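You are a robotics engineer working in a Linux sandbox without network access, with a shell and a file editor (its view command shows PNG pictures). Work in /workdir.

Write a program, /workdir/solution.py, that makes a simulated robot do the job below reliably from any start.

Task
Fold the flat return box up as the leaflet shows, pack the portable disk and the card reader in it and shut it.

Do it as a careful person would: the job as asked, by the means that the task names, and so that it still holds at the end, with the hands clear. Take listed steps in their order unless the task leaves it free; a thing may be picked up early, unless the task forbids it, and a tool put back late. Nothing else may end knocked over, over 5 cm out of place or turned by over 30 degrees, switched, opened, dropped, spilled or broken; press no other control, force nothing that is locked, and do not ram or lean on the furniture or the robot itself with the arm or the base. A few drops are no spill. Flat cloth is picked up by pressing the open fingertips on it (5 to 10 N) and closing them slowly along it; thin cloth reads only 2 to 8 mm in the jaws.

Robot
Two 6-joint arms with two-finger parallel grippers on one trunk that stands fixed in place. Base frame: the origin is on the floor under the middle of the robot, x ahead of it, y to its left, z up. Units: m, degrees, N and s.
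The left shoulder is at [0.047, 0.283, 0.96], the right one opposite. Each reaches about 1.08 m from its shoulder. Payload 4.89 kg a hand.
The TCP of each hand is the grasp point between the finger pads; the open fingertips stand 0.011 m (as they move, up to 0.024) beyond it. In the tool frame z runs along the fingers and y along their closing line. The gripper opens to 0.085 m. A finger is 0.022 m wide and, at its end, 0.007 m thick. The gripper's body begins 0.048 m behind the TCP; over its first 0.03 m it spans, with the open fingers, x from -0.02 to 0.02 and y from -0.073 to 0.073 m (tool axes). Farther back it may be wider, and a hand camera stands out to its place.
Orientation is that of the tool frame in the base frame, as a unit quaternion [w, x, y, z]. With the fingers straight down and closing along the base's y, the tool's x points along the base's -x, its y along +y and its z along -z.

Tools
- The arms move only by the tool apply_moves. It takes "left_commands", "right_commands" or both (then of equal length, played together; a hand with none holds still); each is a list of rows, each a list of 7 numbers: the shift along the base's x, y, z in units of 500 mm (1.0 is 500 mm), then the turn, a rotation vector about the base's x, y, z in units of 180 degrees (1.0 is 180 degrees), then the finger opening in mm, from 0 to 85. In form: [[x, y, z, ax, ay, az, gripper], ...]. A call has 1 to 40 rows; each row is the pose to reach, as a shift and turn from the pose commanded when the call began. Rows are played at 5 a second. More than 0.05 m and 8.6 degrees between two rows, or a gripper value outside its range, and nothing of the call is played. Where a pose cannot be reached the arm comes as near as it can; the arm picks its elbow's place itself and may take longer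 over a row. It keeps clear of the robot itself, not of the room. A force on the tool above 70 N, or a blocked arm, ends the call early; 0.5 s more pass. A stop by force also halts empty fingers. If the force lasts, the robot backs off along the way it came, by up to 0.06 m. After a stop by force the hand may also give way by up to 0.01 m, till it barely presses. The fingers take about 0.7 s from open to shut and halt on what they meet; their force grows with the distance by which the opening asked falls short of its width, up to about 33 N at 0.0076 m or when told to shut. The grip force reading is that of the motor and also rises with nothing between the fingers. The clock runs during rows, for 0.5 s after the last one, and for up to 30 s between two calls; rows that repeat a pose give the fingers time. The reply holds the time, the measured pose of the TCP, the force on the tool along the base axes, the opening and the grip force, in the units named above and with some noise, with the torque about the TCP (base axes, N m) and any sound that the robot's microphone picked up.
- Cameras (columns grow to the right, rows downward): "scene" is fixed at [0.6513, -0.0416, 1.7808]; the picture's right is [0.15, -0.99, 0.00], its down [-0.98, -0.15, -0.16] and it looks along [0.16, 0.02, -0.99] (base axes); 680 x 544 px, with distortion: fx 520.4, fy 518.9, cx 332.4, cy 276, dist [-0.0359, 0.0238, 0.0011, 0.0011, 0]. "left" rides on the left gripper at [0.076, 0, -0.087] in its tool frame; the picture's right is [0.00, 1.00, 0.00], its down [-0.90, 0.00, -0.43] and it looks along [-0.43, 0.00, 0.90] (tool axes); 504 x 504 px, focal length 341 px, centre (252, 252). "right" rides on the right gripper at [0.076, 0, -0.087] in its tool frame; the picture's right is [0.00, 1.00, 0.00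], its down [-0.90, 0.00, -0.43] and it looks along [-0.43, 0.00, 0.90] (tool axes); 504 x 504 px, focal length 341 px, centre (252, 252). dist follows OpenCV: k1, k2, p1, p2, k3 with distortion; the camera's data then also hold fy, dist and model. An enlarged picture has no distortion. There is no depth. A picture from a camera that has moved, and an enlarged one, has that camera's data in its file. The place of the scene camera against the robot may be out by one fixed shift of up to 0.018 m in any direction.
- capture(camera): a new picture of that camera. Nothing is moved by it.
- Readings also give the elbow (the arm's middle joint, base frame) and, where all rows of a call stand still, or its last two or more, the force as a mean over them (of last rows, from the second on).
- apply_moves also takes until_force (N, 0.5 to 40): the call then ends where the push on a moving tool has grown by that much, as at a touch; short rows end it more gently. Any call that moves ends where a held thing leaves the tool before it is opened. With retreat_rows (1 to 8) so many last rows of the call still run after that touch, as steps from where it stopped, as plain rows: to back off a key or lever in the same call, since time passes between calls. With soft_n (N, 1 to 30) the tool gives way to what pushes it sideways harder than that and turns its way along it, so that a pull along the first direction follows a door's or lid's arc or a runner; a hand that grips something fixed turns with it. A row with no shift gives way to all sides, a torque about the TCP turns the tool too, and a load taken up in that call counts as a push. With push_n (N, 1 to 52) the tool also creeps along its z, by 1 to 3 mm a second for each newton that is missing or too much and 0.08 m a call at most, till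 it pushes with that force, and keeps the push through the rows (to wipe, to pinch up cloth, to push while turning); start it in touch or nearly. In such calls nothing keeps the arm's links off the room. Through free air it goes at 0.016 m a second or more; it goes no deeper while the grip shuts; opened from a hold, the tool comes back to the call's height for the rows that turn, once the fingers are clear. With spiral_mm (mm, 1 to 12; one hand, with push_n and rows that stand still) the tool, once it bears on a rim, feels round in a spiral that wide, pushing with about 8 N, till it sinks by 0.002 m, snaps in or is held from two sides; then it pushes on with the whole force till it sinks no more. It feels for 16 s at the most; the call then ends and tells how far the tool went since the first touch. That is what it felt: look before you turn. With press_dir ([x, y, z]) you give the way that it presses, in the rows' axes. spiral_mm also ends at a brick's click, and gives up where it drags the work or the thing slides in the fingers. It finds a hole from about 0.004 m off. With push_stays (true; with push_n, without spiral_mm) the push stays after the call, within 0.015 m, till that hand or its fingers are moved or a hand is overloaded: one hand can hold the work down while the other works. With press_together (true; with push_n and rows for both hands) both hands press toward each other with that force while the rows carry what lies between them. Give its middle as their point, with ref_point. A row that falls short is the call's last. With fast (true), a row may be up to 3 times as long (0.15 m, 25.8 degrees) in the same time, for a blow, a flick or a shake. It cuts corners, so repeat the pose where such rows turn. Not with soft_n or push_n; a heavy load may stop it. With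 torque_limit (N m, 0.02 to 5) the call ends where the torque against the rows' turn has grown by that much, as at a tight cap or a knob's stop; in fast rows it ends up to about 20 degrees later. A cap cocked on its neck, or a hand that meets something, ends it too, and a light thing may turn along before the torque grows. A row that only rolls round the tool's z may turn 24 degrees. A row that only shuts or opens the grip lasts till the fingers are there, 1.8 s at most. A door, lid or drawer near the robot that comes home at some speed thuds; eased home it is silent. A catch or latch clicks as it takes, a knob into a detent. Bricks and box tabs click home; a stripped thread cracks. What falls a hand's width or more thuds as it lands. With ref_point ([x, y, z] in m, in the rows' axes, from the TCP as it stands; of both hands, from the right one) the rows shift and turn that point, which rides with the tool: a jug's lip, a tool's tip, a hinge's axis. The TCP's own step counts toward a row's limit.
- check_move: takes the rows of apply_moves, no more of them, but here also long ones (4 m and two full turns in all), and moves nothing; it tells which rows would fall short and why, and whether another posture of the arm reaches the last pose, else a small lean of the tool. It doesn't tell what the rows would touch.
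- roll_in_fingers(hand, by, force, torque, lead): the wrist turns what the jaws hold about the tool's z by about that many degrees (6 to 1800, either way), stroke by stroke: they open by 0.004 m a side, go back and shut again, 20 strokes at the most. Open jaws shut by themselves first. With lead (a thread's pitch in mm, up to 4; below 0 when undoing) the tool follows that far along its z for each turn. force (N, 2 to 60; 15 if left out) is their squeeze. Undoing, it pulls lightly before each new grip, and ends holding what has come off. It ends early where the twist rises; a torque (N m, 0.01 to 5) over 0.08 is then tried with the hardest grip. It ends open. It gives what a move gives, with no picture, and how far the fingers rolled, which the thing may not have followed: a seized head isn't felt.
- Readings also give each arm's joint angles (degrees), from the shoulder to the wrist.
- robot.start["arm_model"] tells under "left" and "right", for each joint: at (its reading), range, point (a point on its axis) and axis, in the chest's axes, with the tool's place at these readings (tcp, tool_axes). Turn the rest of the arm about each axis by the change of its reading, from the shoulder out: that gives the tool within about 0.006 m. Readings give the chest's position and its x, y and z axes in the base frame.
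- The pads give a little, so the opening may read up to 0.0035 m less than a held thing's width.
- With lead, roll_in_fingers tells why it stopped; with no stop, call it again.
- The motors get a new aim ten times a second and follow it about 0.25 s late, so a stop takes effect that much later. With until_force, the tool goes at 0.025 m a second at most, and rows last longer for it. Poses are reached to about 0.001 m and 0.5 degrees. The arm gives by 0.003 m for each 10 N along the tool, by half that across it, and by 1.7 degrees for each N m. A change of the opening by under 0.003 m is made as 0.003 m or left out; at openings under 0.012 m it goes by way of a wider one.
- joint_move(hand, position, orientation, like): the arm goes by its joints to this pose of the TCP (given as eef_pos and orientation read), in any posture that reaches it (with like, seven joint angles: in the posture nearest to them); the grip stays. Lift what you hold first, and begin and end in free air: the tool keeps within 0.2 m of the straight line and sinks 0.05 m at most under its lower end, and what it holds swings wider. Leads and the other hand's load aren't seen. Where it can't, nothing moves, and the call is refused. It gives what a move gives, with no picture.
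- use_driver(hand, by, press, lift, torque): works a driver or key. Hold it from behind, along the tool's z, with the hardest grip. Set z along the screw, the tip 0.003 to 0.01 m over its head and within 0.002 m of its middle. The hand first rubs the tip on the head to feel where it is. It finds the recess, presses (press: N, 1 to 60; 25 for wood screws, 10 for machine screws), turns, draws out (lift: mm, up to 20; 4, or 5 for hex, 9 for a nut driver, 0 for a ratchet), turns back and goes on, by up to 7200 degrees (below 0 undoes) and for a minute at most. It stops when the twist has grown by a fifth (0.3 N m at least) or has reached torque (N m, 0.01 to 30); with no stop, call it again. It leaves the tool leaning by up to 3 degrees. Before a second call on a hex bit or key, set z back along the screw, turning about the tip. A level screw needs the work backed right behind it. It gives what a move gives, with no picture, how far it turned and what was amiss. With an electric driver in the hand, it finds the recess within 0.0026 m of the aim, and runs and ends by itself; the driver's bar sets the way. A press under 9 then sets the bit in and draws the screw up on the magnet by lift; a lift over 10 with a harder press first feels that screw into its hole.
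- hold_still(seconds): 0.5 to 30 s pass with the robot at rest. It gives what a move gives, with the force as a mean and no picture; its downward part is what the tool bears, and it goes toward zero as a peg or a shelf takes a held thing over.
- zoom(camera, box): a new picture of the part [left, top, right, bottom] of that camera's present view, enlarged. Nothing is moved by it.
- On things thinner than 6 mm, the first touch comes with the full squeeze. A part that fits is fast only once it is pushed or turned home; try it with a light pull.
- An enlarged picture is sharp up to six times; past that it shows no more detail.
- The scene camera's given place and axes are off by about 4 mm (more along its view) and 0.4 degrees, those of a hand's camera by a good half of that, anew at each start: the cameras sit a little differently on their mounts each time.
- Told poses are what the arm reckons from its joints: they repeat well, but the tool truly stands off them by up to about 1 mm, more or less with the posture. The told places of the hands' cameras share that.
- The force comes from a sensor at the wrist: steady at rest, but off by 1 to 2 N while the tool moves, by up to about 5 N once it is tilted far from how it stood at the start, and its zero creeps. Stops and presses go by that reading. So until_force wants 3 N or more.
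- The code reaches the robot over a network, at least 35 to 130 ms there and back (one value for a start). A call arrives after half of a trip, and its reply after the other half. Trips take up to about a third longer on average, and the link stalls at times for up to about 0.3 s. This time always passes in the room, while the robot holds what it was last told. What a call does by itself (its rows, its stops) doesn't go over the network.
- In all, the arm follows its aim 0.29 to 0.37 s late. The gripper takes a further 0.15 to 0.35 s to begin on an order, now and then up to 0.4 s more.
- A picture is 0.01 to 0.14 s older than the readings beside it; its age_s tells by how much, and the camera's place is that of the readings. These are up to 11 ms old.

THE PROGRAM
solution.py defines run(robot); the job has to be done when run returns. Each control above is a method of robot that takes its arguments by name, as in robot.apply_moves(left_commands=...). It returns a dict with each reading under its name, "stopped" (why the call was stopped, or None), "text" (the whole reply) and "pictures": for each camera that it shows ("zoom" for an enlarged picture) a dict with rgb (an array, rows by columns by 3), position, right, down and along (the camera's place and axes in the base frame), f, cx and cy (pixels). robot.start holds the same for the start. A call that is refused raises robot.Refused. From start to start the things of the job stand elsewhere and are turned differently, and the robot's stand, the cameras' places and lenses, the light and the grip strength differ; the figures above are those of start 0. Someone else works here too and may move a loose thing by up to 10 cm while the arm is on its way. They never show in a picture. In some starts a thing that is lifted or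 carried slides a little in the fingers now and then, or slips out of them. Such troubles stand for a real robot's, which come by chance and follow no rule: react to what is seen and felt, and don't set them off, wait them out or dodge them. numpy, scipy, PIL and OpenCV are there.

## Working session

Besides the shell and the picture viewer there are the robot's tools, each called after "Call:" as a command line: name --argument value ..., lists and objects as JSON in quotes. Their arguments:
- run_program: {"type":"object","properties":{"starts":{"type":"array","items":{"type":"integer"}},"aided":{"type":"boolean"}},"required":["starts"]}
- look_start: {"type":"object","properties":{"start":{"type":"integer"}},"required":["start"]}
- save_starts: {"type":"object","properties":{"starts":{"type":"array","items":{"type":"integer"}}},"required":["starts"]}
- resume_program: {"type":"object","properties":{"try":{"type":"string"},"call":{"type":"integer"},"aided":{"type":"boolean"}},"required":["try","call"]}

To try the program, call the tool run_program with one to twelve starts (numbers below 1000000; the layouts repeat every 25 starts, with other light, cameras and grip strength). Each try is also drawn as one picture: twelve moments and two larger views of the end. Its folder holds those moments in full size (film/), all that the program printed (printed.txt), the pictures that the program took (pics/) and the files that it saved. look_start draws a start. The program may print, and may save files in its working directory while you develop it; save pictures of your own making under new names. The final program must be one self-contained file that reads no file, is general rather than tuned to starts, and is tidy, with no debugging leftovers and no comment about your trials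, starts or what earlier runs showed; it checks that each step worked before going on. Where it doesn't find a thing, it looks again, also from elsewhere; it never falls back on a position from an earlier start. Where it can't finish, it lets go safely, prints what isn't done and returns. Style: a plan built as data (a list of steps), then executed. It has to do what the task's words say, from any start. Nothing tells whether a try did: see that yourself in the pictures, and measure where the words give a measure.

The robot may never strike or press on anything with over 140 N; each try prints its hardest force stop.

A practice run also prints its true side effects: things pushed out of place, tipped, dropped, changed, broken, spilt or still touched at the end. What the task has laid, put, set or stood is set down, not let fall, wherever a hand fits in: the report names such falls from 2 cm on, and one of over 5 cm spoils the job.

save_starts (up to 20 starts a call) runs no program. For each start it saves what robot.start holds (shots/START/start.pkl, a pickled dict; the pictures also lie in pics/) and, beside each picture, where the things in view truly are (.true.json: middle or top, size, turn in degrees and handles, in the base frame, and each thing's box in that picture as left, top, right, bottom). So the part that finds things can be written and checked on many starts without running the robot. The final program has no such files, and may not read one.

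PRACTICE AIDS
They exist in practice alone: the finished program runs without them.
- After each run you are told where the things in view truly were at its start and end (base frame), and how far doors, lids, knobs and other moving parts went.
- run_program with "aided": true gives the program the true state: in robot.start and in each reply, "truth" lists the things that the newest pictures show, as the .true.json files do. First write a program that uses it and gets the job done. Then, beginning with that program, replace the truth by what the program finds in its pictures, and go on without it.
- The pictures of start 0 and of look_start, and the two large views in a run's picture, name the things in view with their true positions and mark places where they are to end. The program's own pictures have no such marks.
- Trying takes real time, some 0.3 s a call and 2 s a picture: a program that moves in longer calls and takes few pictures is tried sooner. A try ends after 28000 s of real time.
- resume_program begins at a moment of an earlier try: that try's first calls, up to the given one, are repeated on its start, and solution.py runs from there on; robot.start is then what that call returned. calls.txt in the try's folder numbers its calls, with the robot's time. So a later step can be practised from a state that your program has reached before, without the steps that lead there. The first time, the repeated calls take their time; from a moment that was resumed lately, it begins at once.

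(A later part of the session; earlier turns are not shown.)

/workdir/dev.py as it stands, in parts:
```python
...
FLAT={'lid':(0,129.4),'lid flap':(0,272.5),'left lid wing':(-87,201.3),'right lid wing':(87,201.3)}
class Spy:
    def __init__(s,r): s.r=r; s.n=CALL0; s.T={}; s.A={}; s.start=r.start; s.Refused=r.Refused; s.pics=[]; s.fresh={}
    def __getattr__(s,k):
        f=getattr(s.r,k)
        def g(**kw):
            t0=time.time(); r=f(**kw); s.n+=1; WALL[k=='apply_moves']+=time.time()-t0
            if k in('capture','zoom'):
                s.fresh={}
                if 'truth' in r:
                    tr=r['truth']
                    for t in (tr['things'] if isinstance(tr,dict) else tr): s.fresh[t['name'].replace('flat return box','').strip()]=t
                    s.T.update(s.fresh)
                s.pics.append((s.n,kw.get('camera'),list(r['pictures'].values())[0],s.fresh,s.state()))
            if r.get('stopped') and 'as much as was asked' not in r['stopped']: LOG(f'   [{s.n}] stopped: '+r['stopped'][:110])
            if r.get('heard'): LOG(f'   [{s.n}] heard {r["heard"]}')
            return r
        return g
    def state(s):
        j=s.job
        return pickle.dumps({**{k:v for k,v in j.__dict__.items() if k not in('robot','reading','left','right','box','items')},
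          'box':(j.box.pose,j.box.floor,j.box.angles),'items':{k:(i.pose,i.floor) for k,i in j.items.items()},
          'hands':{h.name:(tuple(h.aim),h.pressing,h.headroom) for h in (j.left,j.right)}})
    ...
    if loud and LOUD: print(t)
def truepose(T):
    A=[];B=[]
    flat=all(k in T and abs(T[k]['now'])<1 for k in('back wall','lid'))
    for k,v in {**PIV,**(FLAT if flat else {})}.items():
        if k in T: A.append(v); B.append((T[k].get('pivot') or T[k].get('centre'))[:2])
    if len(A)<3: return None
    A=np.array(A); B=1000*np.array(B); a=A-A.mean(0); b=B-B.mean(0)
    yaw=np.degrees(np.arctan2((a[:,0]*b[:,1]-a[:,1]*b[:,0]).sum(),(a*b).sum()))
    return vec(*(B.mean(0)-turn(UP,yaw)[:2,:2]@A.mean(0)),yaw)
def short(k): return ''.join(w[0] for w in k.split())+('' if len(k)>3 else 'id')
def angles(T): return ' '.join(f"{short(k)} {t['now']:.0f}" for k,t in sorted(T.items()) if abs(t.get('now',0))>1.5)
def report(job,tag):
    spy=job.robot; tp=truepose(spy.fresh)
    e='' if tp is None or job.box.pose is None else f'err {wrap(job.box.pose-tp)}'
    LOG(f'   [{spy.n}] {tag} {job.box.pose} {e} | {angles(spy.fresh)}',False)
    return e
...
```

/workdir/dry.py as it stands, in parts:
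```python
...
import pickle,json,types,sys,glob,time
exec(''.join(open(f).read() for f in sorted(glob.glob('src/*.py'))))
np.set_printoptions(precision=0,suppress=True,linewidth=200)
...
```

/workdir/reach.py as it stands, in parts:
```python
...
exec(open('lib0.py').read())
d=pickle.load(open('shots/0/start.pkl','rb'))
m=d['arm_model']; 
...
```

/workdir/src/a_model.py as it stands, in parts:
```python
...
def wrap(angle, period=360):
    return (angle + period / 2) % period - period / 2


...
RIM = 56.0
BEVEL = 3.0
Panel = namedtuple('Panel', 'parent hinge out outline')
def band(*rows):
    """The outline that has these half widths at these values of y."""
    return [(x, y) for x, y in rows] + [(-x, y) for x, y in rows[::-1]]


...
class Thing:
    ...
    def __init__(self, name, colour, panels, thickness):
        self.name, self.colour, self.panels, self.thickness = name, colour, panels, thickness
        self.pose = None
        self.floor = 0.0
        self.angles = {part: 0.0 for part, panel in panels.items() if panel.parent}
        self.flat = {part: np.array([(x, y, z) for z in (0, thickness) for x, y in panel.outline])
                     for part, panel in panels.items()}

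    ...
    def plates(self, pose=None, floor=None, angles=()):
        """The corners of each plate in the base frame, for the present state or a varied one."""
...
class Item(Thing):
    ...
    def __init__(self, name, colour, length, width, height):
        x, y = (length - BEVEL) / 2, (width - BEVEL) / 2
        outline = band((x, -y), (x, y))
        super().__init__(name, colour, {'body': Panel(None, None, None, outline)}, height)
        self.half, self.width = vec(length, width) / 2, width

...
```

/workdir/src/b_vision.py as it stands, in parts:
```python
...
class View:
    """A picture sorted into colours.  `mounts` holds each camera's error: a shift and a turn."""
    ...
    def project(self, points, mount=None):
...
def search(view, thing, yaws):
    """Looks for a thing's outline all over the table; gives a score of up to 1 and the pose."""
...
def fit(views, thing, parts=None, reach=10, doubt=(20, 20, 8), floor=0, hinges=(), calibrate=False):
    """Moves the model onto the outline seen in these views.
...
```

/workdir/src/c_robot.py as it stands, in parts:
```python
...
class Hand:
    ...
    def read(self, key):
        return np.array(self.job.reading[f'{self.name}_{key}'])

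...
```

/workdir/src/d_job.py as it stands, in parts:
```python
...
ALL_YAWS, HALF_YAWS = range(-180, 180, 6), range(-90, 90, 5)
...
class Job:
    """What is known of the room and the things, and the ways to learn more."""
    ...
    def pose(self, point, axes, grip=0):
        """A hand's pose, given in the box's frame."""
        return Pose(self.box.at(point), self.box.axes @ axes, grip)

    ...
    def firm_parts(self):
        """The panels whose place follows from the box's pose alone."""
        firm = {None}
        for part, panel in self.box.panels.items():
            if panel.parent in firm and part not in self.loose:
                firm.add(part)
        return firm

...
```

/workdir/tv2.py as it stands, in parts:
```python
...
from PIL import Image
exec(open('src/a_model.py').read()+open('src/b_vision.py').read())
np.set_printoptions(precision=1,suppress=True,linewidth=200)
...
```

Call:
run_program --starts '[0,8,22]' --aided true

```text
start 0: the program ran to its end; ended at 308 s after 122 calls; force stops 0; side effects: return box front is still touched; picture: runs/040_start0/film.png
truly, at the start (base frame, m): flat return box middle [0.817, 0.13, 0.741], turned -15.0 degrees; portable disk middle [0.735, -0.142, 0.748], turned -48.0 degrees; flat return box inside top [0.817, 0.131, 0.743], turned -15.0 degrees; card reader middle [0.958, -0.103, 0.748], turned 65.0 degrees; flat return box left back ear middle [0.728, 0.259, 0.741], turned to 0.0 degrees (shut 90.0, open 0.0); flat return box left side middle [0.702, 0.16, 0.741], turned to -0.0 degrees (shut 90.0, open 0.0); flat return box left front ear middle [0.676, 0.06, 0.741], turned to -0.0 degrees (shut 90.0, open 0.0); flat return box left lid wing middle [0.765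, 0.355, 0.741], turned to 0.0 degrees (shut 90.0, open 0.0); flat return box back wall middle [0.843, 0.229, 0.741], turned to -0.0 degrees (shut 90.0, open 0.0); flat return box lid middle [0.868, 0.324, 0.741], turned to 0.0 degrees (shut 90.0, open 0.0); flat return box front wall middle [0.79, 0.03, 0.741], turned to -0.0 degrees (shut 90.0, open 0.0); flat return box wall top middle [0.783, 0.001, 0.741], turned to -0.0 degrees (shut 90.0, open 0.0); flat return box inner wall middle [0.775, -0.028, 0.741], turned to -0.0 degrees (shut 90.0, open 0.0); flat return box lid flap middle [0.891, 0.415, 0.741], turned to 0.0 degrees (shut 90.0, open 0.0); flat return box right back ear middle [0.957, 0.199, 0.741], turned to 0.0 degrees (shut 90.0, open 0.0); flat return box right side middle [0.931, 0.1, 0.741], turned to -0.0 degrees (shut 90.0, open 0.0)
truly, at the end (base frame, m): flat return box middle [0.768, 0.226, 0.742], turned 0.0 degrees; portable disk middle [0.735, -0.142, 0.748], turned -48.0 degrees; flat return box inside top [0.768, 0.228, 0.743], turned 0.0 degrees; card reader middle [0.958, -0.103, 0.748], turned 65.0 degrees; flat return box front wall middle [0.767, 0.123, 0.741], turned to 0.4 degrees (shut 90.0, open 0.0); flat return box wall top middle [0.767, 0.093, 0.741], turned to 0.7 degrees (shut 90.0, open 0.0); flat return box right front ear middle [0.838, 0.145, 0.774], turned to 75.0 degrees (shut 90.0, open 0.0); flat return box inner wall middle [0.767, 0.071, 0.76], turned to 44.4 degrees (shut 90.0, open 0.0); flat return box left front ear middle [0.694, 0.139, 0.774], turned to 63.1 degrees (shut 90.0, open 0.0); flat return box left side middle [0.669, 0.226, 0.768], turned to 75.1 degrees (shut 90.0, open 0.0); flat return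 box right side middle [0.866, 0.226, 0.768], turned to 75.1 degrees (shut 90.0, open 0.0); flat return box left back ear middle [0.697, 0.305, 0.775], turned to 78.0 degrees (shut 90.0, open 0.0); flat return box right back ear middle [0.838, 0.305, 0.775], turned to 76.9 degrees (shut 90.0, open 0.0); flat return box back wall middle [0.768, 0.329, 0.742], turned to -0.5 degrees (shut 90.0, open 0.0); flat return box lid middle [0.768, 0.427, 0.742], turned to -0.1 degrees (shut 90.0, open 0.0); flat return box left lid wing middle [0.661, 0.431, 0.742], turned to 0.0 degrees (shut 90.0, open 0.0)
truly, parts that move: flat return box left back ear turns from 90 (shut) to 0 (open) degrees: 0 at the start, -21.4 to 85 on the way, 78 at the end; flat return box left side turns from 90 (shut) to 0 (open) degrees: -0 at the start, -0 to 144.7 on the way, 75.1 at the end; flat return box left front ear turns from 90 (shut) to 0 (open) degrees: -0 at the start, -21.5 to 79.6 on the way, 63.1 at the end; flat return box left lid wing turns from 90 (shut) to 0 (open) degrees: 0 at the start, 0 to 0 on the way, 0 at the end; flat return box back wall turns from 90 (shut) to 0 (open) degrees: -0 at the start, -0.5 to 0.2 on the way, -0.5 at the end; flat return box lid turns from 90 (shut) to 0 (open) degrees: 0 at the start, -0.2 to 0 on the way, -0.1 at the end; flat return box front wall turns from 90 (shut) to 0 (open) degrees: -0 at the start, -0 to 0.4 on the way, 0.4 at the end; flat return box wall top turns from 90 (shut) to 0 (open) degrees: -0 at the start, -0 to 14.8 on the way, 0.7 at the end

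start 8: the program ran to its end; ended at 321 s after 127 calls; force stops 0; side effects: return box front is still touched; picture: runs/040_start8/film.png
truly, at the start (base frame, m): flat return box middle [0.81, 0.241, 0.741], turned -148.0 degrees; portable disk middle [0.782, -0.095, 0.748], turned -90.0 degrees; flat return box inside top [0.811, 0.24, 0.743], turned -148.0 degrees; card reader middle [0.915, -0.113, 0.748], turned -31.0 degrees; flat return box right front ear middle [0.656, 0.265, 0.741], turned to -0.0 degrees (shut 90.0, open 0.0); flat return box right side middle [0.71, 0.179, 0.741], turned to -0.0 degrees (shut 90.0, open 0.0); flat return box inner wall middle [0.724, 0.379, 0.741], turned to -0.0 degrees (shut 90.0, open 0.0); flat return box wall top middle [0.739, 0.354, 0.741], turned to -0.0 degrees (shut 90.0, open 0.0); flat return box front wall middle [0.755, 0.329, 0.741], turned to -0.0 degrees (shut 90.0, open 0.0); flat return box right back ear middle [0.765, 0.092, 0.741], turned to 0.0 degrees (shut 90.0, open 0.0)
truly, at the end (base frame, m): flat return box middle [0.768, 0.227, 0.742], turned 0.0 degrees; portable disk middle [0.782, -0.095, 0.748], turned -90.0 degrees; flat return box inside top [0.768, 0.229, 0.743], turned 0.0 degrees; card reader middle [0.915, -0.113, 0.748], turned -31.0 degrees; flat return box front wall middle [0.769, 0.124, 0.741], turned to 0.3 degrees (shut 90.0, open 0.0); flat return box wall top middle [0.769, 0.094, 0.742], turned to 4.5 degrees (shut 90.0, open 0.0); flat return box inner wall middle [0.769, 0.073, 0.761], turned to 41.9 degrees (shut 90.0, open 0.0); flat return box left front ear middle [0.695, 0.14, 0.774], turned to 63.7 degrees (shut 90.0,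 open 0.0); flat return box right front ear middle [0.84, 0.146, 0.775], turned to 75.3 degrees (shut 90.0, open 0.0); flat return box left side middle [0.67, 0.227, 0.768], turned to 74.3 degrees (shut 90.0, open 0.0); flat return box right side middle [0.867, 0.227, 0.768], turned to 74.1 degrees (shut 90.0, open 0.0); flat return box left back ear middle [0.697, 0.306, 0.776], turned to 77.5 degrees (shut 90.0, open 0.0); flat return box right back ear middle [0.839, 0.307, 0.776], turned to 77.5 degrees (shut 90.0, open 0.0); flat return box back wall middle [0.768, 0.33, 0.742], turned to -0.4 degrees (shut 90.0, open 0.0); flat return box lid middle [0.768, 0.428, 0.742], turned to -0.1 degrees (shut 90.0, open 0.0); flat return box left lid wing middle [0.66, 0.431, 0.742], turned to 0.1 degrees (shut 90.0, open 0.0)
truly, parts that move: flat return box right front ear turns from 90 (shut) to 0 (open) degrees: -0 at the start, -18.5 to 79.1 on the way, 75.3 at the end; flat return box right side turns from 90 (shut) to 0 (open) degrees: -0 at the start, -0 to 143.5 on the way, 74.1 at the end; flat return box inner wall turns from 90 (shut) to 0 (open) degrees: -0 at the start, -0.1 to 84.9 on the way, 41.9 at the end; flat return box wall top turns from 90 (shut) to 0 (open) degrees: -0 at the start, -0 to 17.2 on the way, 4.5 at the end; flat return box front wall turns from 90 (shut) to 0 (open) degrees: -0 at the start, -0 to 0.3 on the way, 0.3 at the end; flat return box right back ear turns from 90 (shut) to 0 (open) degrees: 0 at the start, -18.5 to 87 on the way, 77.5 at the end; flat return box left front ear turns from 90 (shut) to 0 (open) degrees: -0 at the start, -19.4 to 80.7 on the way, 63.7 at the end; flat return box back wall turns from 90 (shut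) to 0 (open) degrees: -0 at the start, -0.4 to 0.3 on the way, -0.4 at the end

start 22: the program ran to its end; ended at 356 s after 152 calls; force stops 0; side effects: none; picture: runs/040_start22/film.png
truly, at the start (base frame, m): flat return box middle [0.774, 0.243, 0.741], turned -14.0 degrees; portable disk middle [0.795, -0.149, 0.748], turned 13.0 degrees; flat return box inside top [0.774, 0.245, 0.743], turned -14.0 degrees; card reader middle [0.816, -0.012, 0.748], turned 162.0 degrees; flat return box inner wall middle [0.735, 0.086, 0.741], turned to 0.0 degrees (shut 90.0, open 0.0); flat return box left back ear middle [0.684, 0.371, 0.741], turned to 0.0 degrees (shut 90.0, open 0.0); flat return box left side middle [0.659, 0.271, 0.741], turned to -0.0 degrees (shut 90.0, open 0.0); flat return box wall top middle [0.742, 0.114, 0.741], turned to -0.0 degrees (shut 90.0, open 0.0); flat return box left lid wing middle [0.718, 0.468, 0.741], turned to 0.0 degrees (shut 90.0, open 0.0); flat return box left front ear middle [0.635, 0.172, 0.741], turned to -0.0 degrees (shut 90.0, open 0.0); flat return box front wall middle [0.75, 0.143, 0.741], turned to -0.0 degrees (shut 90.0, open 0.0); flat return box back wall middle [0.798, 0.344, 0.741], turned to -0.0 degrees (shut 90.0, open 0.0); flat return box right front ear middle [0.864, 0.116, 0.741], turned to -0.0 degrees (shut 90.0, open 0.0); flat return box lid middle [0.822, 0.439, 0.741], turned to 0.0 degrees (shut 90.0, open 0.0)
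truly, at the end (base frame, m): flat return box middle [0.767, 0.225, 0.741], turned 0.0 degrees; portable disk middle [0.795, -0.149, 0.748], turned 13.0 degrees; flat return box inside top [0.767, 0.227, 0.743], turned 0.0 degrees; card reader middle [0.8, -0.06, 0.748], turned 162.0 degrees; flat return box right front ear middle [0.838, 0.145, 0.775], turned to 75.6 degrees (shut 90.0, open 0.0); flat return box lid flap middle [0.767, 0.52, 0.742], turned to 0.0 degrees (shut 90.0, open 0.0); flat return box left lid wing middle [0.659, 0.43, 0.742], turned to 0.0 degrees (shut 90.0, open 0.0); flat return box inner wall middle [0.767, 0.063, 0.742], turned to -0.0 degrees (shut 90.0, open 0.0); flat return box lid middle [0.767, 0.427, 0.742], turned to -0.1 degrees (shut 90.0, open 0.0); flat return box wall top middle [0.767, 0.092, 0.742], turned to -0.0 degrees (shut 90.0, open 0.0); flat return box front wall middle [0.767, 0.122, 0.742], turned to 0.1 degrees (shut 90.0, open 0.0); leaflet middle [1.144, 0.102, 0.873], turned -92.0 degrees; flat return box left back ear middle [0.697, 0.305, 0.774], turned to 76.8 degrees (shut 90.0, open 0.0); flat return box right side middle [0.866, 0.225, 0.767], turned to 74.6 degrees (shut 90.0, open 0.0); flat return box back wall middle [0.767, 0.329, 0.742], turned to 0.1 degrees (shut 90.0, open 0.0); flat return box right lid wing middle [0.874, 0.43, 0.742], turned to 0.0 degrees (shut 90.0, open 0.0)
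truly, parts that move: flat return box inner wall turns from 90 (shut) to 0 (open) degrees: 0 at the start, 0 to 0 on the way, -0 at the end; flat return box left back ear turns from 90 (shut) to 0 (open) degrees: 0 at the start, -26.3 to 84.7 on the way, 76.8 at the end; flat return box left side turns from 90 (shut) to 0 (open) degrees: -0 at the start, -0 to 146.5 on the way, 75.9 at the end; flat return box wall top turns from 90 (shut) to 0 (open) degrees: -0 at the start, -0 to -0 on the way, -0 at the end; flat return box left lid wing turns from 90 (shut) to 0 (open) degrees: 0 at the start, 0 to 0 on the way, 0 at the end; flat return box left front ear turns from 90 (shut) to 0 (open) degrees: -0 at the start, -26.3 to 80.8 on the way, 65.2 at the end; flat return box front wall turns from 90 (shut) to 0 (open) degrees: -0 at the start, -0 to 0.1 on the way, 0.1 at the end; flat return box back wall turns from 90 (shut) to 0 (open) degrees: -0 at the start, -0 to 0.2 on the way, 0.1 at the end
```

```bash
cd /workdir; for d in $(ls -d runs/* | tail -3); do echo $d; grep -v "^        (" $d/log.txt | grep -v "] end "; done | cut -c1-170
```

```text
runs/040_start0
0 ind the flat box [20] 46s room 275 err [-0.8  0.6  0.2] | 
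      wall 70 pics 13 moves 49 cpu 9
   [24] look left [815.9 129.8 -14.6] err [-0.7  0.1  0.3] | 
   [36] look left [817.1 129.9 -14.6] err [-0.3  0.2  0.2] | lbe -7 lfe -7 ls 75
      left side 72..76
1 up the near side [36] 92s room 34 err [-0.3  0.2  0.2] | lbe -7 lfe -7 ls 75
      wall 155 pics 16 moves 128 cpu 12
   [40] look left [816.9 130.7 -14.6] err [-0.5  0.9  0.2] | lbe -7 lfe -7 ls 75
   [46] look left [764.6 225.5  -0. ] err [-0.2  1.1  0.3] | lbe -7 lfe -7 ls 75
2 box within reach [46] 118s room 87 err [-0.2  1.1  0.3] | lbe -7 lfe -7 ls 75
      wall 197 pics 19 moves 165 cpu 13
   [51] look left [764.7 225.2  -0. ] err [-0.5  0.8  0.2] | lbe -7 lfe -7 ls 75
   [65] look left [764.7 225.6   0.2] err [-0.5  0.9  0.2] | lbe -7 lfe -7 ls 74 rbe -6 rfe -6 rs 75
      right side 72..76
3 p the other side [65] 164s room 35 err [-0.5  0.9  0.2] | lbe -7 lfe -7 ls 74 rbe -6 rfe -6 rs 75
      wall 286 pics 25 moves 242 cpu 17
   [67] look left [764.2 225.2   0. ] err [-1.   0.5  0. ] | lbe -7 lfe -7 ls 74 rbe -6 rfe -6 rs 75
   [73] look left [765.2 225.3   0.3] err [-0.   0.5  0.2] | lbe 78 lfe -7 ls 69 rbe 77 rfe -6 rs 69
      left back ear 48..98
      right back ear 72..78
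4 the back ears in [73] 187s room 38 err [-0.   0.5  0.2] | lbe 78 lfe -7 ls 69 rbe 77 rfe -6 rs 69
      wall 330 pics 28 moves 280 cpu 19
   [79] look right [764.6 225.4   0.2] err [-1.3  0.7  0.2] | lbe 78 lfe -7 ls 69 rbe 77 rfe -6 rs 69
   [85] look right [764.1 225.5   0.4] err [-2.1  0.4  0.5] | lbe 78 lfe 78 ls 69 rbe 77 rfe 75 rs 67
      left front ear 32..98
      right front ear 68..74
5 he front ears in [85] 225s room 51 err [-2.1  0.4  0.5] | lbe 78 lfe 78 ls 69 rbe 77 rfe 75 rs 67
      wall 403 pics 31 moves 348 cpu 21
   [91] look left [766.3 225.9   0.1] err [-0.1  0.6  0.3] | lbe 78 lfe 63 ls 69 rbe 77 rfe 75 rs 67
   [97] look left [766.5 226.    0.2] err [-0.3  0.7  0.2] | lbe 78 lfe 63 ls 75 rbe 77 rfe 75 rs 75
      left side 76..76
6 he sides upright [97] 257s room 19 err [-0.3  0.7  0.2] | lbe 78 lfe 63 ls 75 rbe 77 rfe 75 rs 75
      wall 466 pics 34 moves 406 cpu 22
7 r the work place [97] 257s room 1000 err [-0.3  0.7  0.2] | lbe 78 lfe 63 ls 75 rbe 77 rfe 75 rs 75
      wall 466 pics 34 moves 406 cpu 22
   [103] look right [765.2 225.7   0.2] err [-1.6  0.4  0.3] | lbe 78 lfe 63 ls 75 rbe 77 rfe 75 rs 75
8 crease the inner wall FAILED [122] Trouble('the box is not to be seen') line 911
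runs/040_start22
0 ind the flat box [20] 42s room 284 err [ 1.3  0.2 -0.1] | 
      wall 63 pics 12 moves 44 cpu 8
   [24] look left [775.1 242.5 -13.8] err [ 1.  -1.  -0.1] | 
   [35] look left [776.6 242.6 -13.9] err [ 1.4 -1.1 -0. ] | lbe -10 lfe -10 ls 75
      left side 72..76
1 up the near side [35] 85s room 36 err [ 1.4 -1.1 -0. ] | lbe -10 lfe -10 ls 75
      wall 142 pics 15 moves 119 cpu 10
   [39] look left [776.6 243.2 -13.9] err [ 1.5 -0.5 -0. ] | lbe -10 lfe -10 ls 75
   [46] look left [766.5 224.2  -0.1] err [ 1.3 -0.1  0. ] | lbe -10 lfe -10 ls 75
2 box within reach [46] 111s room 87 err [ 1.3 -0.1  0. ] | lbe -10 lfe -10 ls 75
      wall 180 pics 17 moves 153 cpu 11
   [51] look left [766.5 224.3  -0.1] err [1.2 0.1 0.1] | lbe -10 lfe -10 ls 75
   [66] look left [766.5 224.4   0.1] err [ 1.  -0.2 -0.1] | lbe -10 lfe -10 ls 75 rbe -5 rfe -5 rs 74
      right side 72..76
3 p the other side [66] 158s room 35 err [ 1.  -0.2 -0.1] | lbe -10 lfe -10 ls 75 rbe -5 rfe -5 rs 74
      wall 267 pics 24 moves 228 cpu 14
   [68] look left [766.9 224.    0.1] err [ 1.4 -0.6 -0.1] | lbe -10 lfe -10 ls 75 rbe -5 rfe -5 rs 74
   [74] look left [767.  223.8   0.2] err [ 1.3 -0.8  0. ] | lbe 77 lfe -10 ls 70 rbe 78 rfe -5 rs 68
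      left back ear 50..98
      right back ear 72..80
4 the back ears in [74] 181s room 38 err [ 1.3 -0.8  0. ] | lbe 77 lfe -10 ls 70 rbe 78 rfe -5 rs 68
      wall 310 pics 27 moves 266 cpu 16
   [80] look right [767.2 224.9   0.1] err [1.5 0.1 0. ] | lbe 77 lfe -10 ls 70 rbe 78 rfe -5 rs 68
   [86] look right [767.  225.3   0.2] err [0.5 0.3 0.1] | lbe 77 lfe 78 ls 69 rbe 78 rfe 76 rs 67
      left front ear 26..98
      right front ear 70..74
5 he front ears in [86] 218s room 51 err [0.5 0.3 0.1] | lbe 77 lfe 78 ls 69 rbe 78 rfe 76 rs 67
      wall 380 pics 30 moves 330 cpu 18
   [92] look left [768.  224.5   0. ] err [ 1.2 -0.8 -0.1] | lbe 77 lfe 65 ls 69 rbe 78 rfe 76 rs 67
   [98] look left [768.7 224.6   0.2] err [ 1.5 -0.7  0.1] | lbe 77 lfe 65 ls 76 rbe 78 rfe 76 rs 75
      left side 76..76
6 he sides upright [98] 250s room 18 err [ 1.5 -0.7  0.1] | lbe 77 lfe 65 ls 76 rbe 78 rfe 76 rs 75
      wall 443 pics 33 moves 388 cpu 20
   [102] seen card reader None err  
   [108] seen card reader None err  
   [112] seen card reader None err  
   [116] seen card reader None err  
   [120] seen card reader [816.3 -12.2 -18.1] err [ 0.3 -0.2 -0.1] 
   [126] seen card reader None err  
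   [132] seen card reader None err  
   [136] seen card reader None err  
   [140] seen card reader None err  
   [144] seen card reader None err  
   [148] seen card reader None err  
   [152] seen card reader None err  
7 clear the work place FAILED [152] Trouble('the card reader is not to be seen') line 1235
runs/040_start8
0 ind the flat box [20] 43s room 310 err [-0.2  0.5  0.1] | 
      wall 64 pics 12 moves 45 cpu 9
   [24] look left [ 810.   241.9 -147.8] err [-0.7  0.3  0.1] | 
   [38] look left [ 812.8  243.2 -148.3] err [-0.4  0.5  0.1] | rbe -5 rfe -5 rs 74
      right side 72..74
1 up the near side [38] 94s room 31 err [-0.4  0.5  0.1] | rbe -5 rfe -5 rs 74
      wall 155 pics 15 moves 131 cpu 10
   [42] look left [ 812.3  243.9 -148.3] err [-0.8  1.2  0. ] | rbe -5 rfe -5 rs 74
   [50] look left [763.8 227.3   0.3] err [-0.6  1.5 -0.1] | rbe -5 rfe -5 rs 74
2 box within reach [50] 133s room 74 err [-0.6  1.5 -0.1] | rbe -5 rfe -5 rs 74
      wall 216 pics 17 moves 187 cpu 13
   [55] look left [762.  226.1  -0. ] err [-2.6  0.5 -0.4] | rbe -5 rfe -5 rs 74
   [67] look left [763.9 225.9  -0.1] err [-1.8 -0.1 -0.3] | lbe -6 lfe -6 ls 74 rbe -5 rfe -5 rs 74
      left side 74..76
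3 p the other side [67] 176s room 35 err [-1.8 -0.1 -0.3] | lbe -6 lfe -6 ls 74 rbe -5 rfe -5 rs 74
      wall 295 pics 19 moves 257 cpu 17
   [73] look left [764.5 226.6   0. ] err [-1.6  0.5 -0.2] | lbe -6 lfe -6 ls 74 rbe -5 rfe -5 rs 74
   [79] look left [765.8 226.3   0.2] err [-0.7 -0.1 -0.1] | lbe 78 lfe -6 ls 68 rbe 78 rfe -5 rs 69
      left back ear 46..98
      right back ear 74..78
4 the back ears in [79] 208s room 39 err [-0.7 -0.1 -0.1] | lbe 78 lfe -6 ls 68 rbe 78 rfe -5 rs 69
      wall 356 pics 22 moves 313 cpu 19
   [85] look right [765.5 226.4   0.3] err [-1.2  0.1  0. ] | lbe 78 lfe -6 ls 68 rbe 78 rfe -5 rs 69
   [91] look right [765.3 226.5   0.4] err [-2.   0.2  0.3] | lbe 78 lfe 78 ls 67 rbe 78 rfe 75 rs 67
      left front ear 30..98
      right front ear 70..76
5 he front ears in [91] 245s room 52 err [-2.   0.2  0.3] | lbe 78 lfe 78 ls 67 rbe 78 rfe 75 rs 67
      wall 424 pics 25 moves 377 cpu 21
   [97] look left [767.1 226.2   0.2] err [-0.4 -0.3 -0. ] | lbe 78 lfe 64 ls 67 rbe 78 rfe 75 rs 67
   [103] look left [766.8 226.9   0.2] err [-0.8  0.2 -0.1] | lbe 78 lfe 64 ls 74 rbe 78 rfe 75 rs 74
      left side 74..76
6 he sides upright [103] 274s room 17 err [-0.8  0.2 -0.1] | lbe 78 lfe 64 ls 74 rbe 78 rfe 75 rs 74
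      wall 482 pics 27 moves 432 cpu 21
7 r the work place [103] 274s room 1000 err [-0.8  0.2 -0.1] | lbe 78 lfe 64 ls 74 rbe 78 rfe 75 rs 74
      wall 482 pics 27 moves 432 cpu 21
   [109] look right [765.8 226.8   0.3] err [-1.8  0.2  0. ] | lbe 78 lfe 64 ls 74 rbe 78 rfe 75 rs 74
8 crease the inner wall FAILED [127] Trouble('the box is not to be seen') line 911
```

```bash
cd /workdir; cat > rp.py <<'E'
"""replay helpers: load(run) -> list of (call, camera, view, truth, job)"""
import pickle,json,types,sys,glob,time
exec(''.join(open(f).read() for f in sorted(glob.glob('src/*.py'))))
from PIL import Image
np.set_printoptions(precision=1,suppress=True,linewidth=200)
_d=open('dev.py').read(); exec(_d[_d.index('PIV='):_d.index('class Spy')]); exec(_d[_d.index('def truepose'):_d.index('def report')])
START=pickle.load(open('shots/0/start.pkl','rb'))
def load(run,calls=None):
    d=glob.glob(f'runs/{run}')[0]
    for n,c,p,t,s in pickle.load(open(d+'/pics.pkl','rb')):
        if calls and n not in calls: continue
        job=Job(types.SimpleNamespace(start=START)); st=pickle.loads(s)
        job.box.pose,job.box.floor,job.box.angles=st.pop('box')
        for k,v in st.pop('items').items(): job.items[k].pose,job.items[k].floor=v
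        st.pop('hands'); job.__dict__.update(st)
        p={**p,'rgb':cv2.imdecode(p['rgb'],1)}
        v=View(c,p,job.mounts); v.rgb=p['rgb']
        yield n,c,v,t,job
def draw(v,things=(),mask=None):
    im=v.rgb.copy()
    if mask is not None: im[mask]=im[mask]//2+(127,0,127)
    for th in things:
        for part,c in th.plates().items():
            cv2.polylines(im,[np.int32(cv2.convexHull(np.float32(v.project(c)))*16)],True,(0,255,0),1,cv2.LINE_AA,4)
    return im
def show(ims,n=3,H=420):
    ims=[cv2.resize(i,(i.shape[1]*H//i.shape[0],H),interpolation=cv2.INTER_AREA) for i in ims]; w=max(i.shape[1] for i in ims)
    W=np.zeros((H*((len(ims)+n-1)//n),w*min(n,len(ims)),3),np.uint8)
    for k,i in enumerate(ims): W[k//n*H:k//n*H+H,k%n*w:k%n*w+i.shape[1]]=i
    Image.fromarray(W).save('v/m.png')
E
cat > /tmp/t.py <<'E'
exec(open('rp.py').read())
ims=[]
for n,c,v,t,job in load('040_start22',(102,108,120,126,132,136)):
    it=job.items['card reader']; sc,it.pose=search(v,it,HALF_YAWS); p=it.pose
    print(n,round(sc,2),p,fit([v],it,reach=6),t.get('card reader',{}).get('centre'))
    ims.append(draw(v,[it],v.colours['white']))
show(ims)
E
python3 /tmp/t.py
```

```text
102 0.96 [816. -11. -20.] Fit(share=np.float64(0.48148148148148145), doubt=array([0.5, 0.4, 1. ])) [0.816, -0.012, 0.748]
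108 0.96 [819. -11. -20.] Fit(share=np.float64(0.48148148148148145), doubt=array([0.6, 0.4, 1. ])) [0.816, -0.012, 0.748]
120 0.94 [816. -14. -20.] Fit(share=np.float64(0.6981132075471698), doubt=array([0.5, 0.4, 0.9])) [0.816, -0.012, 0.748]
126 0.97 [801. -59. -20.] Fit(share=np.float64(0.48148148148148145), doubt=array([0.6, 0.4, 1. ])) [0.8, -0.06, 0.748]
132 0.97 [801. -59. -20.] Fit(share=np.float64(0.5), doubt=array([0.6, 0.4, 1. ])) [0.8, -0.06, 0.748]
136 0.97 [801. -59. -20.] Fit(share=np.float64(0.49056603773584906), doubt=array([0.5, 0.4, 1. ])) [0.8, -0.06, 0.748]
```

View /workdir/v/m.png

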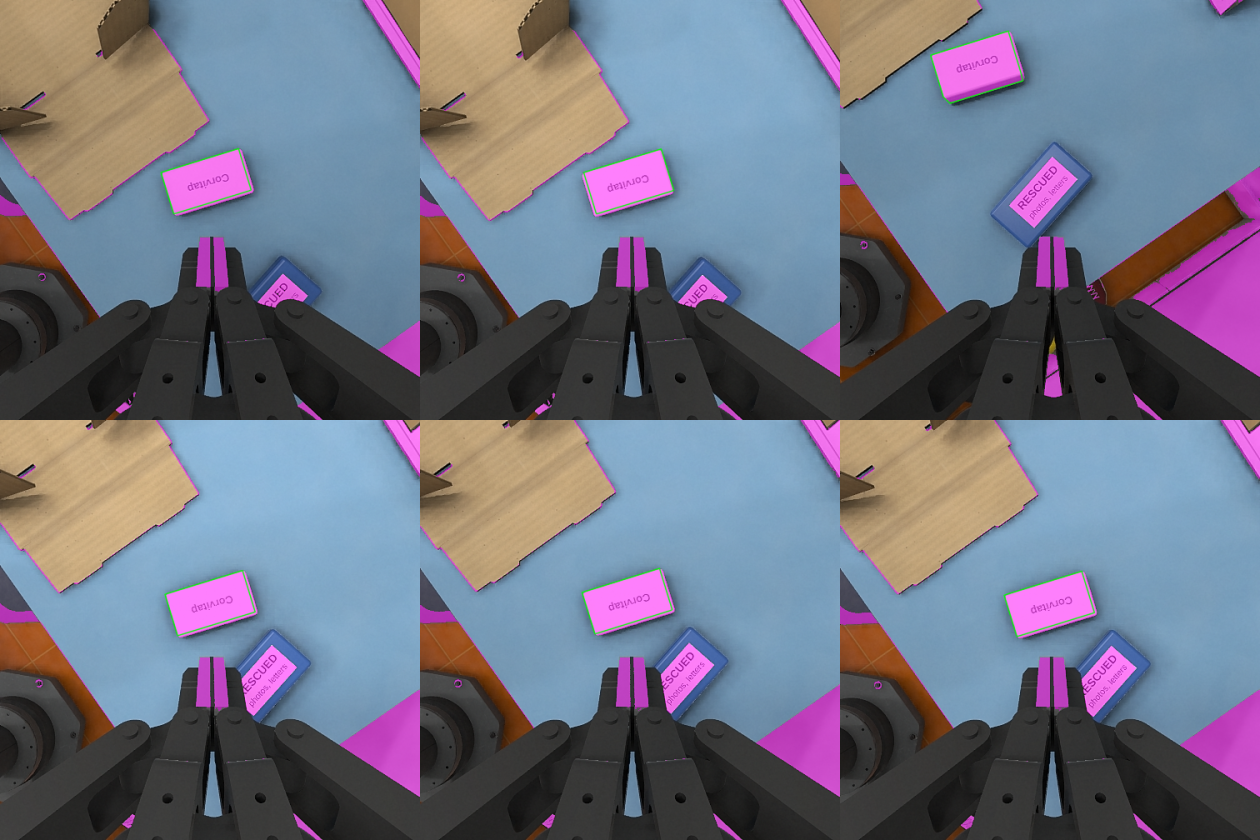

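```bash
cd /workdir; python3 - <<'E'
p='src/a_model.py'; s=open(p).read()
s=s.replace('''        x, y = (length - BEVEL) / 2, (width - BEVEL) / 2
        outline = band((x, -y), (x, y))
        super().__init__(name, colour, {'body': Panel(None, None, None, outline)}, height)
''','''        outline = band((length / 2, -width / 2), (length / 2, width / 2))
        super().__init__(name, colour, {'body': Panel(None, None, None, outline)}, height)
        self.flat['body'][:, 2] = np.clip(self.flat['body'][:, 2], BEVEL, height - BEVEL)
''').replace("BEVEL = 3.0","BEVEL = 2.5")
open(p,'w').write(s)
E
cat > /tmp/t.py <<'E'
exec(open('rp.py').read())
for n,c,v,t,job in load('040_start22',range(100,153)):
  for name,it in job.items.items():
    sc,it.pose=search(v,it,HALF_YAWS); p=it.pose; f=fit([v],it,reach=6); tt=t.get(name)
    print(n,c,name[:4],round(sc,2),round(f.share,2),tt and np.r_[it.pose[:2]-1000*np.array(tt['centre'][:2]),wrap(it.pose[2]-tt['yaw'],180)],end=' | ')
  print()
for run in ('040_start0','040_start8','040_start22'):
  for n,c,v,t,job in load(run,range(36,128 if run!='040_start22' else 99)):
    tp=truepose(t); box=job.box
    if tp is None or c=='scene': continue
    p0,a0=box.pose.copy(),dict(box.angles); o=f'{run[-2:]} {n} {c[0]}'
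    r=fit([v],box,job.firm_parts(),10,doubt=(10,10,3.3)); o+=f' firm {r.share:.2f} {r.doubt} {wrap(box.pose-tp)}'
    box.pose=p0.copy(); parts=[p for p in box.panels if not p.endswith('ear')]; H=sorted(job.loose)
    r=fit([v],box,parts,10,doubt=(10,10,3.3),hinges=H); o+=f' all {r.share:.2f} {r.doubt} {wrap(box.pose-tp)} '+' '.join(f'{short(h)} {box.angles[h]:.0f}' for h in H)
    print(o)
E
python3 /tmp/t.py | cut -c1-150
```

```text
102 right port 0.51 0.0 [ 51.   3. -53.] | 102 right card 0.94 1.0 [ 1.2 -0.5  0. ] | Traceback (most recent call last):
  File "/tmp/t.py", line 4, in <module>
    sc,it.pose=search(v,it,HALF_YAWS); p=it.pose; f=fit([v],it,reach=6); tt=t.get(name)
                                                    ~~~^^^^^^^^^^^^^^^^
  File "<string>", line 322, in fit
ValueError: zero-dimensional arrays cannot be concatenated
```

```bash
cd /workdir; sed -i 's/p=it.pose; f=fit/p=it.pose\n    if p is None: continue\n    f=fit/' /tmp/t.py; python3 /tmp/t.py | cut -c1-150
```

```text
102 right port 0.51 0.0 [ 51.   3. -53.] | 102 right card 0.94 1.0 [ 1.2 -0.5  0. ] | 
104 right card 0.48 0.0 [-96. 181. -22.] | 
106 scene port 0.92 1.0 [ 1.4 -0.   0.4] | 106 scene card 0.95 1.0 [ 2.4 -0.9 -0.2] | 
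108 right port 0.5 0.0 [ 51.   3. -53.] | 108 right card 0.94 1.0 [ 1.5 -0.7 -0.2] | 
110 right port 0.92 1.0 [0.5 0.3 0.4] | 110 right card 0.94 0.93 [ 1.2 -0.5 -0.1] | 
112 right port 0.49 0.0 [ 51.   6. -53.] | 112 right card 0.94 1.0 [ 1.3 -0.6 -0.2] | 
114 right port 0.75 1.0 [-0.1 -0.   0.2] | 114 right card 0.94 1.0 [ 0.8 -0.2 -0.2] | 
116 right port 0.5 0.0 [ 51.   6. -53.] | 116 right card 0.94 1.0 [ 1.3 -0.7 -0.2] | 
118 right port 0.84 0.66 [ 0.7 -0.3  0.5] | 118 right card 0.65 0.0 [  -6. -134.   33.] | 
120 right port 0.87 1.0 [ 0.8 -0.1  0.3] | 120 right card 0.95 0.87 [ 1.4 -0.4 -0.2] | 
126 right port 0.67 0.64 [17.7  4.2 -0.2] | 126 right card 0.94 1.0 [ 0.9 -0.3  0.1] | 
128 right port 0.0 0.0 [-78. 282.  67.] | 128 right card 0.48 0.0 [-77. 226. -22.] | 
130 scene port 0.92 1.0 [ 1.5 -0.1  0.3] | 130 scene card 0.95 1.0 [ 1.9 -0.8 -0.7] | 
132 right port 0.67 0.6 [24.   5.9  0.5] | 132 right card 0.94 1.0 [ 0.8 -0.4  0.1] | 
134 right port 0.92 1.0 [0.7 0.4 0.4] | 134 right card 0.95 0.98 [ 1.  -0.1 -0.1] | 
136 right port 0.67 0.62 [21.2  5.   0. ] | 136 right card 0.94 1.0 [ 1.  -0.4 -0.1] | 
138 right port 0.75 0.98 [ 0.1 -0.1  0.2] | 138 right card 0.95 1.0 [ 0.8 -0.1 -0.1] | 
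140 right port 0.67 0.61 [21.2  5.   0.3] | 140 right card 0.94 1.0 [ 1.2 -0.4  0.1] | 
142 right port 0.84 0.77 [ 0.5 -0.1  0.5] | 142 right card 0.93 0.81 [0.9 0.2 0. ] | 
144 right port 0.67 0.55 [24.1  5.7  0.2] | 144 right card 0.94 1.0 [ 1.  -0.5 -0.1] | 
146 right port 0.89 0.53 [-0.4 -0.7  0.4] | 146 right card 0.72 0.36 [ 282.8 -212.9   18. ] | 
148 right port 0.41 0.0 [ 63. -30. -53.] | 148 right card 0.77 0.6 [264.6  -6.5 -73.8] | 
150 right card 0.79 0.38 [271.2 144.9 -73.9] | 
152 right port 0.03 0.0 [78. 21. 27.] | 152 right card 0.79 0.37 [270.8 150.9 -73.9] | 
t0 36 l firm 0.99 [0.3 0.3 0.1] [-0.3  0.2  0.2] all 0.99 [0.4 0.3 0.1] [-0.4  0.2  0.2] ls 75
t0 40 l firm 0.99 [0.3 0.4 0.1] [-0.5  0.9  0.2] all 1.00 [0.4 0.6 0.1] [-0.5  0.9  0.2] ls 75
t0 46 l firm 1.00 [0.3 0.6 0.1] [-0.2  1.1  0.3] all 1.00 [0.4 0.8 0.1] [-0.2  1.3  0.2] ls 75
t0 51 l firm 1.00 [0.3 0.5 0.1] [-0.5  0.8  0.2] all 1.00 [0.3 0.7 0.1] [-0.6  0.6  0.2] ls 76
t0 62 l firm 1.00 [2.  0.9 0.5] [-0.7  0.5  0.1] all 1.00 [1.4 0.8 0.3] [-0.8  0.5  0.1] ls 76 rs 75
t0 65 l firm 0.97 [1.2 0.8 0.3] [-0.5  0.9  0.2] all 0.99 [1.  0.8 0.2] [-0.4  0.9  0.2] ls 76 rs 75
t0 67 l firm 1.00 [1.2 0.3 0.3] [-1.   0.5  0. ] all 1.00 [1.  0.3 0.2] [-0.6  0.4  0.1] ls 76 rs 75
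t0 73 l firm 0.98 [0.6 0.3 0.2] [-0.   0.5  0.2] all 0.97 [0.6 0.3 0.2] [-0.2  0.6  0.2] ls 70 rs 71
t0 79 r firm 0.72 [1.4 0.4 0.5] [-1.3  0.6  0.2] all 0.86 [1.  0.4 0.3] [-1.4  0.6  0.3] ls 70 rs 70
t0 85 r firm 0.77 [1.1 0.4 0.4] [-2.1  0.4  0.5] all 0.90 [0.7 0.4 0.2] [-0.5  0.4  0. ] ls 69 rs 69
t0 91 l firm 0.98 [0.6 0.4 0.2] [-0.1  0.6  0.3] all 0.97 [0.5 0.3 0.2] [-0.1  0.6  0.3] ls 71 rs 69
t0 97 l firm 0.98 [0.6 0.3 0.2] [-0.3  0.7  0.2] all 0.99 [0.5 0.3 0.1] [-0.3  0.7  0.2] ls 76 rs 76
t0 103 r firm 0.79 [1.  0.4 0.4] [-1.7  0.3  0.3] all 0.94 [0.6 0.3 0.2] [-0.7  0.5  0. ] ls 75 rs 76
t0 115 r firm 1.00 [ 2.9 10.   1.6] [-1.6 -0.   0.1] all 0.94 [0.6 0.4 0.2] [-0.7  0.9  0. ] iw 45 ls 75 rs 77
t0 118 r firm 1.00 [ 3.1 10.   1.7] [-1.1  1.1 -0.1] all 0.88 [0.7 0.8 0.3] [-1.4  1.5  0.3] iw 44 ls 76 rs 75
t0 121 r firm 0.00 [10.  10.   3.3] [-1.7  1.1  0.1] all 0.86 [0.7 0.8 0.3] [-1.5  0.9  0. ] iw 46 ls 76 rs 76
t8 38 l firm 0.89 [0.6 0.4 0.3] [-0.4  0.5  0.1] all 0.99 [0.6 0.4 0.2] [-0.6  0.3 -0.1] rs 74
t8 42 l firm 1.00 [0.4 0.4 0.1] [-0.8  1.2  0. ] all 1.00 [0.4 0.4 0.1] [-0.8  1.2  0. ] rs 74
t8 50 l firm 0.98 [0.5 0.6 0.1] [-0.6  1.5 -0.1] all 1.00 [0.5 0.8 0.1] [-0.6  1.3 -0.1] rs 75
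t8 55 l firm 0.98 [1.2 0.4 0.3] [-2.6  0.5 -0.4] all 0.99 [1.2 0.4 0.3] [-1.7  0.3 -0.2] rs 74
t8 67 l firm 0.99 [1.2 0.3 0.3] [-1.8 -0.1 -0.3] all 0.99 [1.  0.4 0.2] [-1.3 -0.2 -0.2] ls 75 rs 73
t8 73 l firm 0.99 [1.3 0.4 0.3] [-1.6  0.5 -0.2] all 0.99 [1.  0.4 0.2] [-1.5  0.5 -0.1] ls 75 rs 73
t8 79 l firm 0.97 [0.6 0.4 0.2] [-0.7 -0.1 -0.1] all 0.96 [0.6 0.4 0.2] [-0.9  0.  -0.2] ls 67 rs 70
t8 85 r firm 0.71 [1.5 0.4 0.5] [-1.2  0.1  0. ] all 0.86 [1.  0.4 0.3] [-1.3  0.1  0.1] ls 68 rs 68
t8 91 r firm 0.75 [1.1 0.4 0.5] [-2.   0.2  0.3] all 0.91 [0.8 0.4 0.3] [-0.2  0.3 -0.2] ls 67 rs 68
t8 97 l firm 0.96 [0.6 0.4 0.2] [-0.4 -0.3 -0. ] all 0.97 [0.6 0.3 0.2] [-0.6 -0.1 -0.1] ls 66 rs 68
t8 103 l firm 0.97 [0.6 0.4 0.2] [-0.8  0.2 -0.1] all 0.98 [0.5 0.3 0.1] [-1.   0.3 -0.1] ls 75 rs 75
t8 109 r firm 0.80 [1.1 0.4 0.4] [-1.7  0.2  0. ] all 0.93 [0.7 0.3 0.2] [-0.6  0.4 -0.3] ls 74 rs 75
t8 120 r firm 1.00 [ 2.9 10.   1.6] [-1.3 -0.3 -0.2] all 0.95 [0.6 0.5 0.2] [-0.3  0.9 -0.2] iw 45 ls 74 rs 75
t8 123 r firm 1.00 [ 3.1 10.   1.7] [-0.4  0.2 -0.5] all 0.88 [0.8 0.8 0.3] [-0.8  0.8 -0. ] iw 45 ls 75 rs 74
t8 126 r firm 0.00 [10.  10.   3.3] [-0.9  0.1 -0.2] all 0.88 [0.8 0.8 0.3] [-0.7  0.3 -0. ] iw 47 ls 74 rs 74
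22 39 l firm 1.00 [0.3 0.5 0.1] [ 1.5 -0.5 -0. ] all 1.00 [0.4 0.6 0.1] [ 1.5 -0.5 -0. ] ls 76
22 46 l firm 1.00 [0.3 0.5 0.1] [ 1.3 -0.1  0. ] all 1.00 [0.4 0.8 0.1] [1.3 0.  0. ] ls 75
22 51 l firm 1.00 [0.3 0.5 0.1] [1.2 0.1 0.1] all 0.99 [0.3 0.7 0.1] [ 1.2 -0.1  0.1] ls 76
22 63 l firm 1.00 [2.  0.9 0.5] [ 0.8 -0.3 -0. ] all 1.00 [1.4 0.8 0.3] [ 0.6 -0.3 -0.1] ls 76 rs 74
22 66 l firm 0.97 [0.8 0.8 0.2] [ 1.  -0.2 -0.1] all 0.99 [0.8 0.8 0.2] [ 1.  -0.2 -0.1] ls 76 rs 75
22 68 l firm 0.99 [1.3 0.4 0.3] [ 1.4 -0.5 -0.1] all 0.99 [1.  0.4 0.2] [ 1.4 -0.5 -0.1] ls 76 rs 75
22 74 l firm 0.99 [0.6 0.4 0.2] [ 1.3 -0.8  0. ] all 1.00 [0.5 0.3 0.2] [ 1.  -0.6 -0. ] ls 71 rs 70
22 80 r firm 0.71 [1.4 0.4 0.5] [1.5 0.1 0. ] all 0.86 [1.  0.4 0.3] [1.4 0.1 0.1] ls 70 rs 70
22 86 r firm 0.77 [1.1 0.4 0.4] [0.4 0.3 0.1] all 0.87 [0.7 0.4 0.2] [ 1.1  0.3 -0.1] ls 69 rs 69
22 92 l firm 0.99 [0.6 0.3 0.2] [ 1.2 -0.8 -0.1] all 0.93 [0.5 0.3 0.2] [ 1.1 -0.8 -0.1] ls 71 rs 68
22 98 l firm 0.99 [0.6 0.4 0.2] [ 1.5 -0.7  0.1] all 0.99 [0.5 0.3 0.1] [ 1.3 -0.6  0. ] ls 76 rs 76
```

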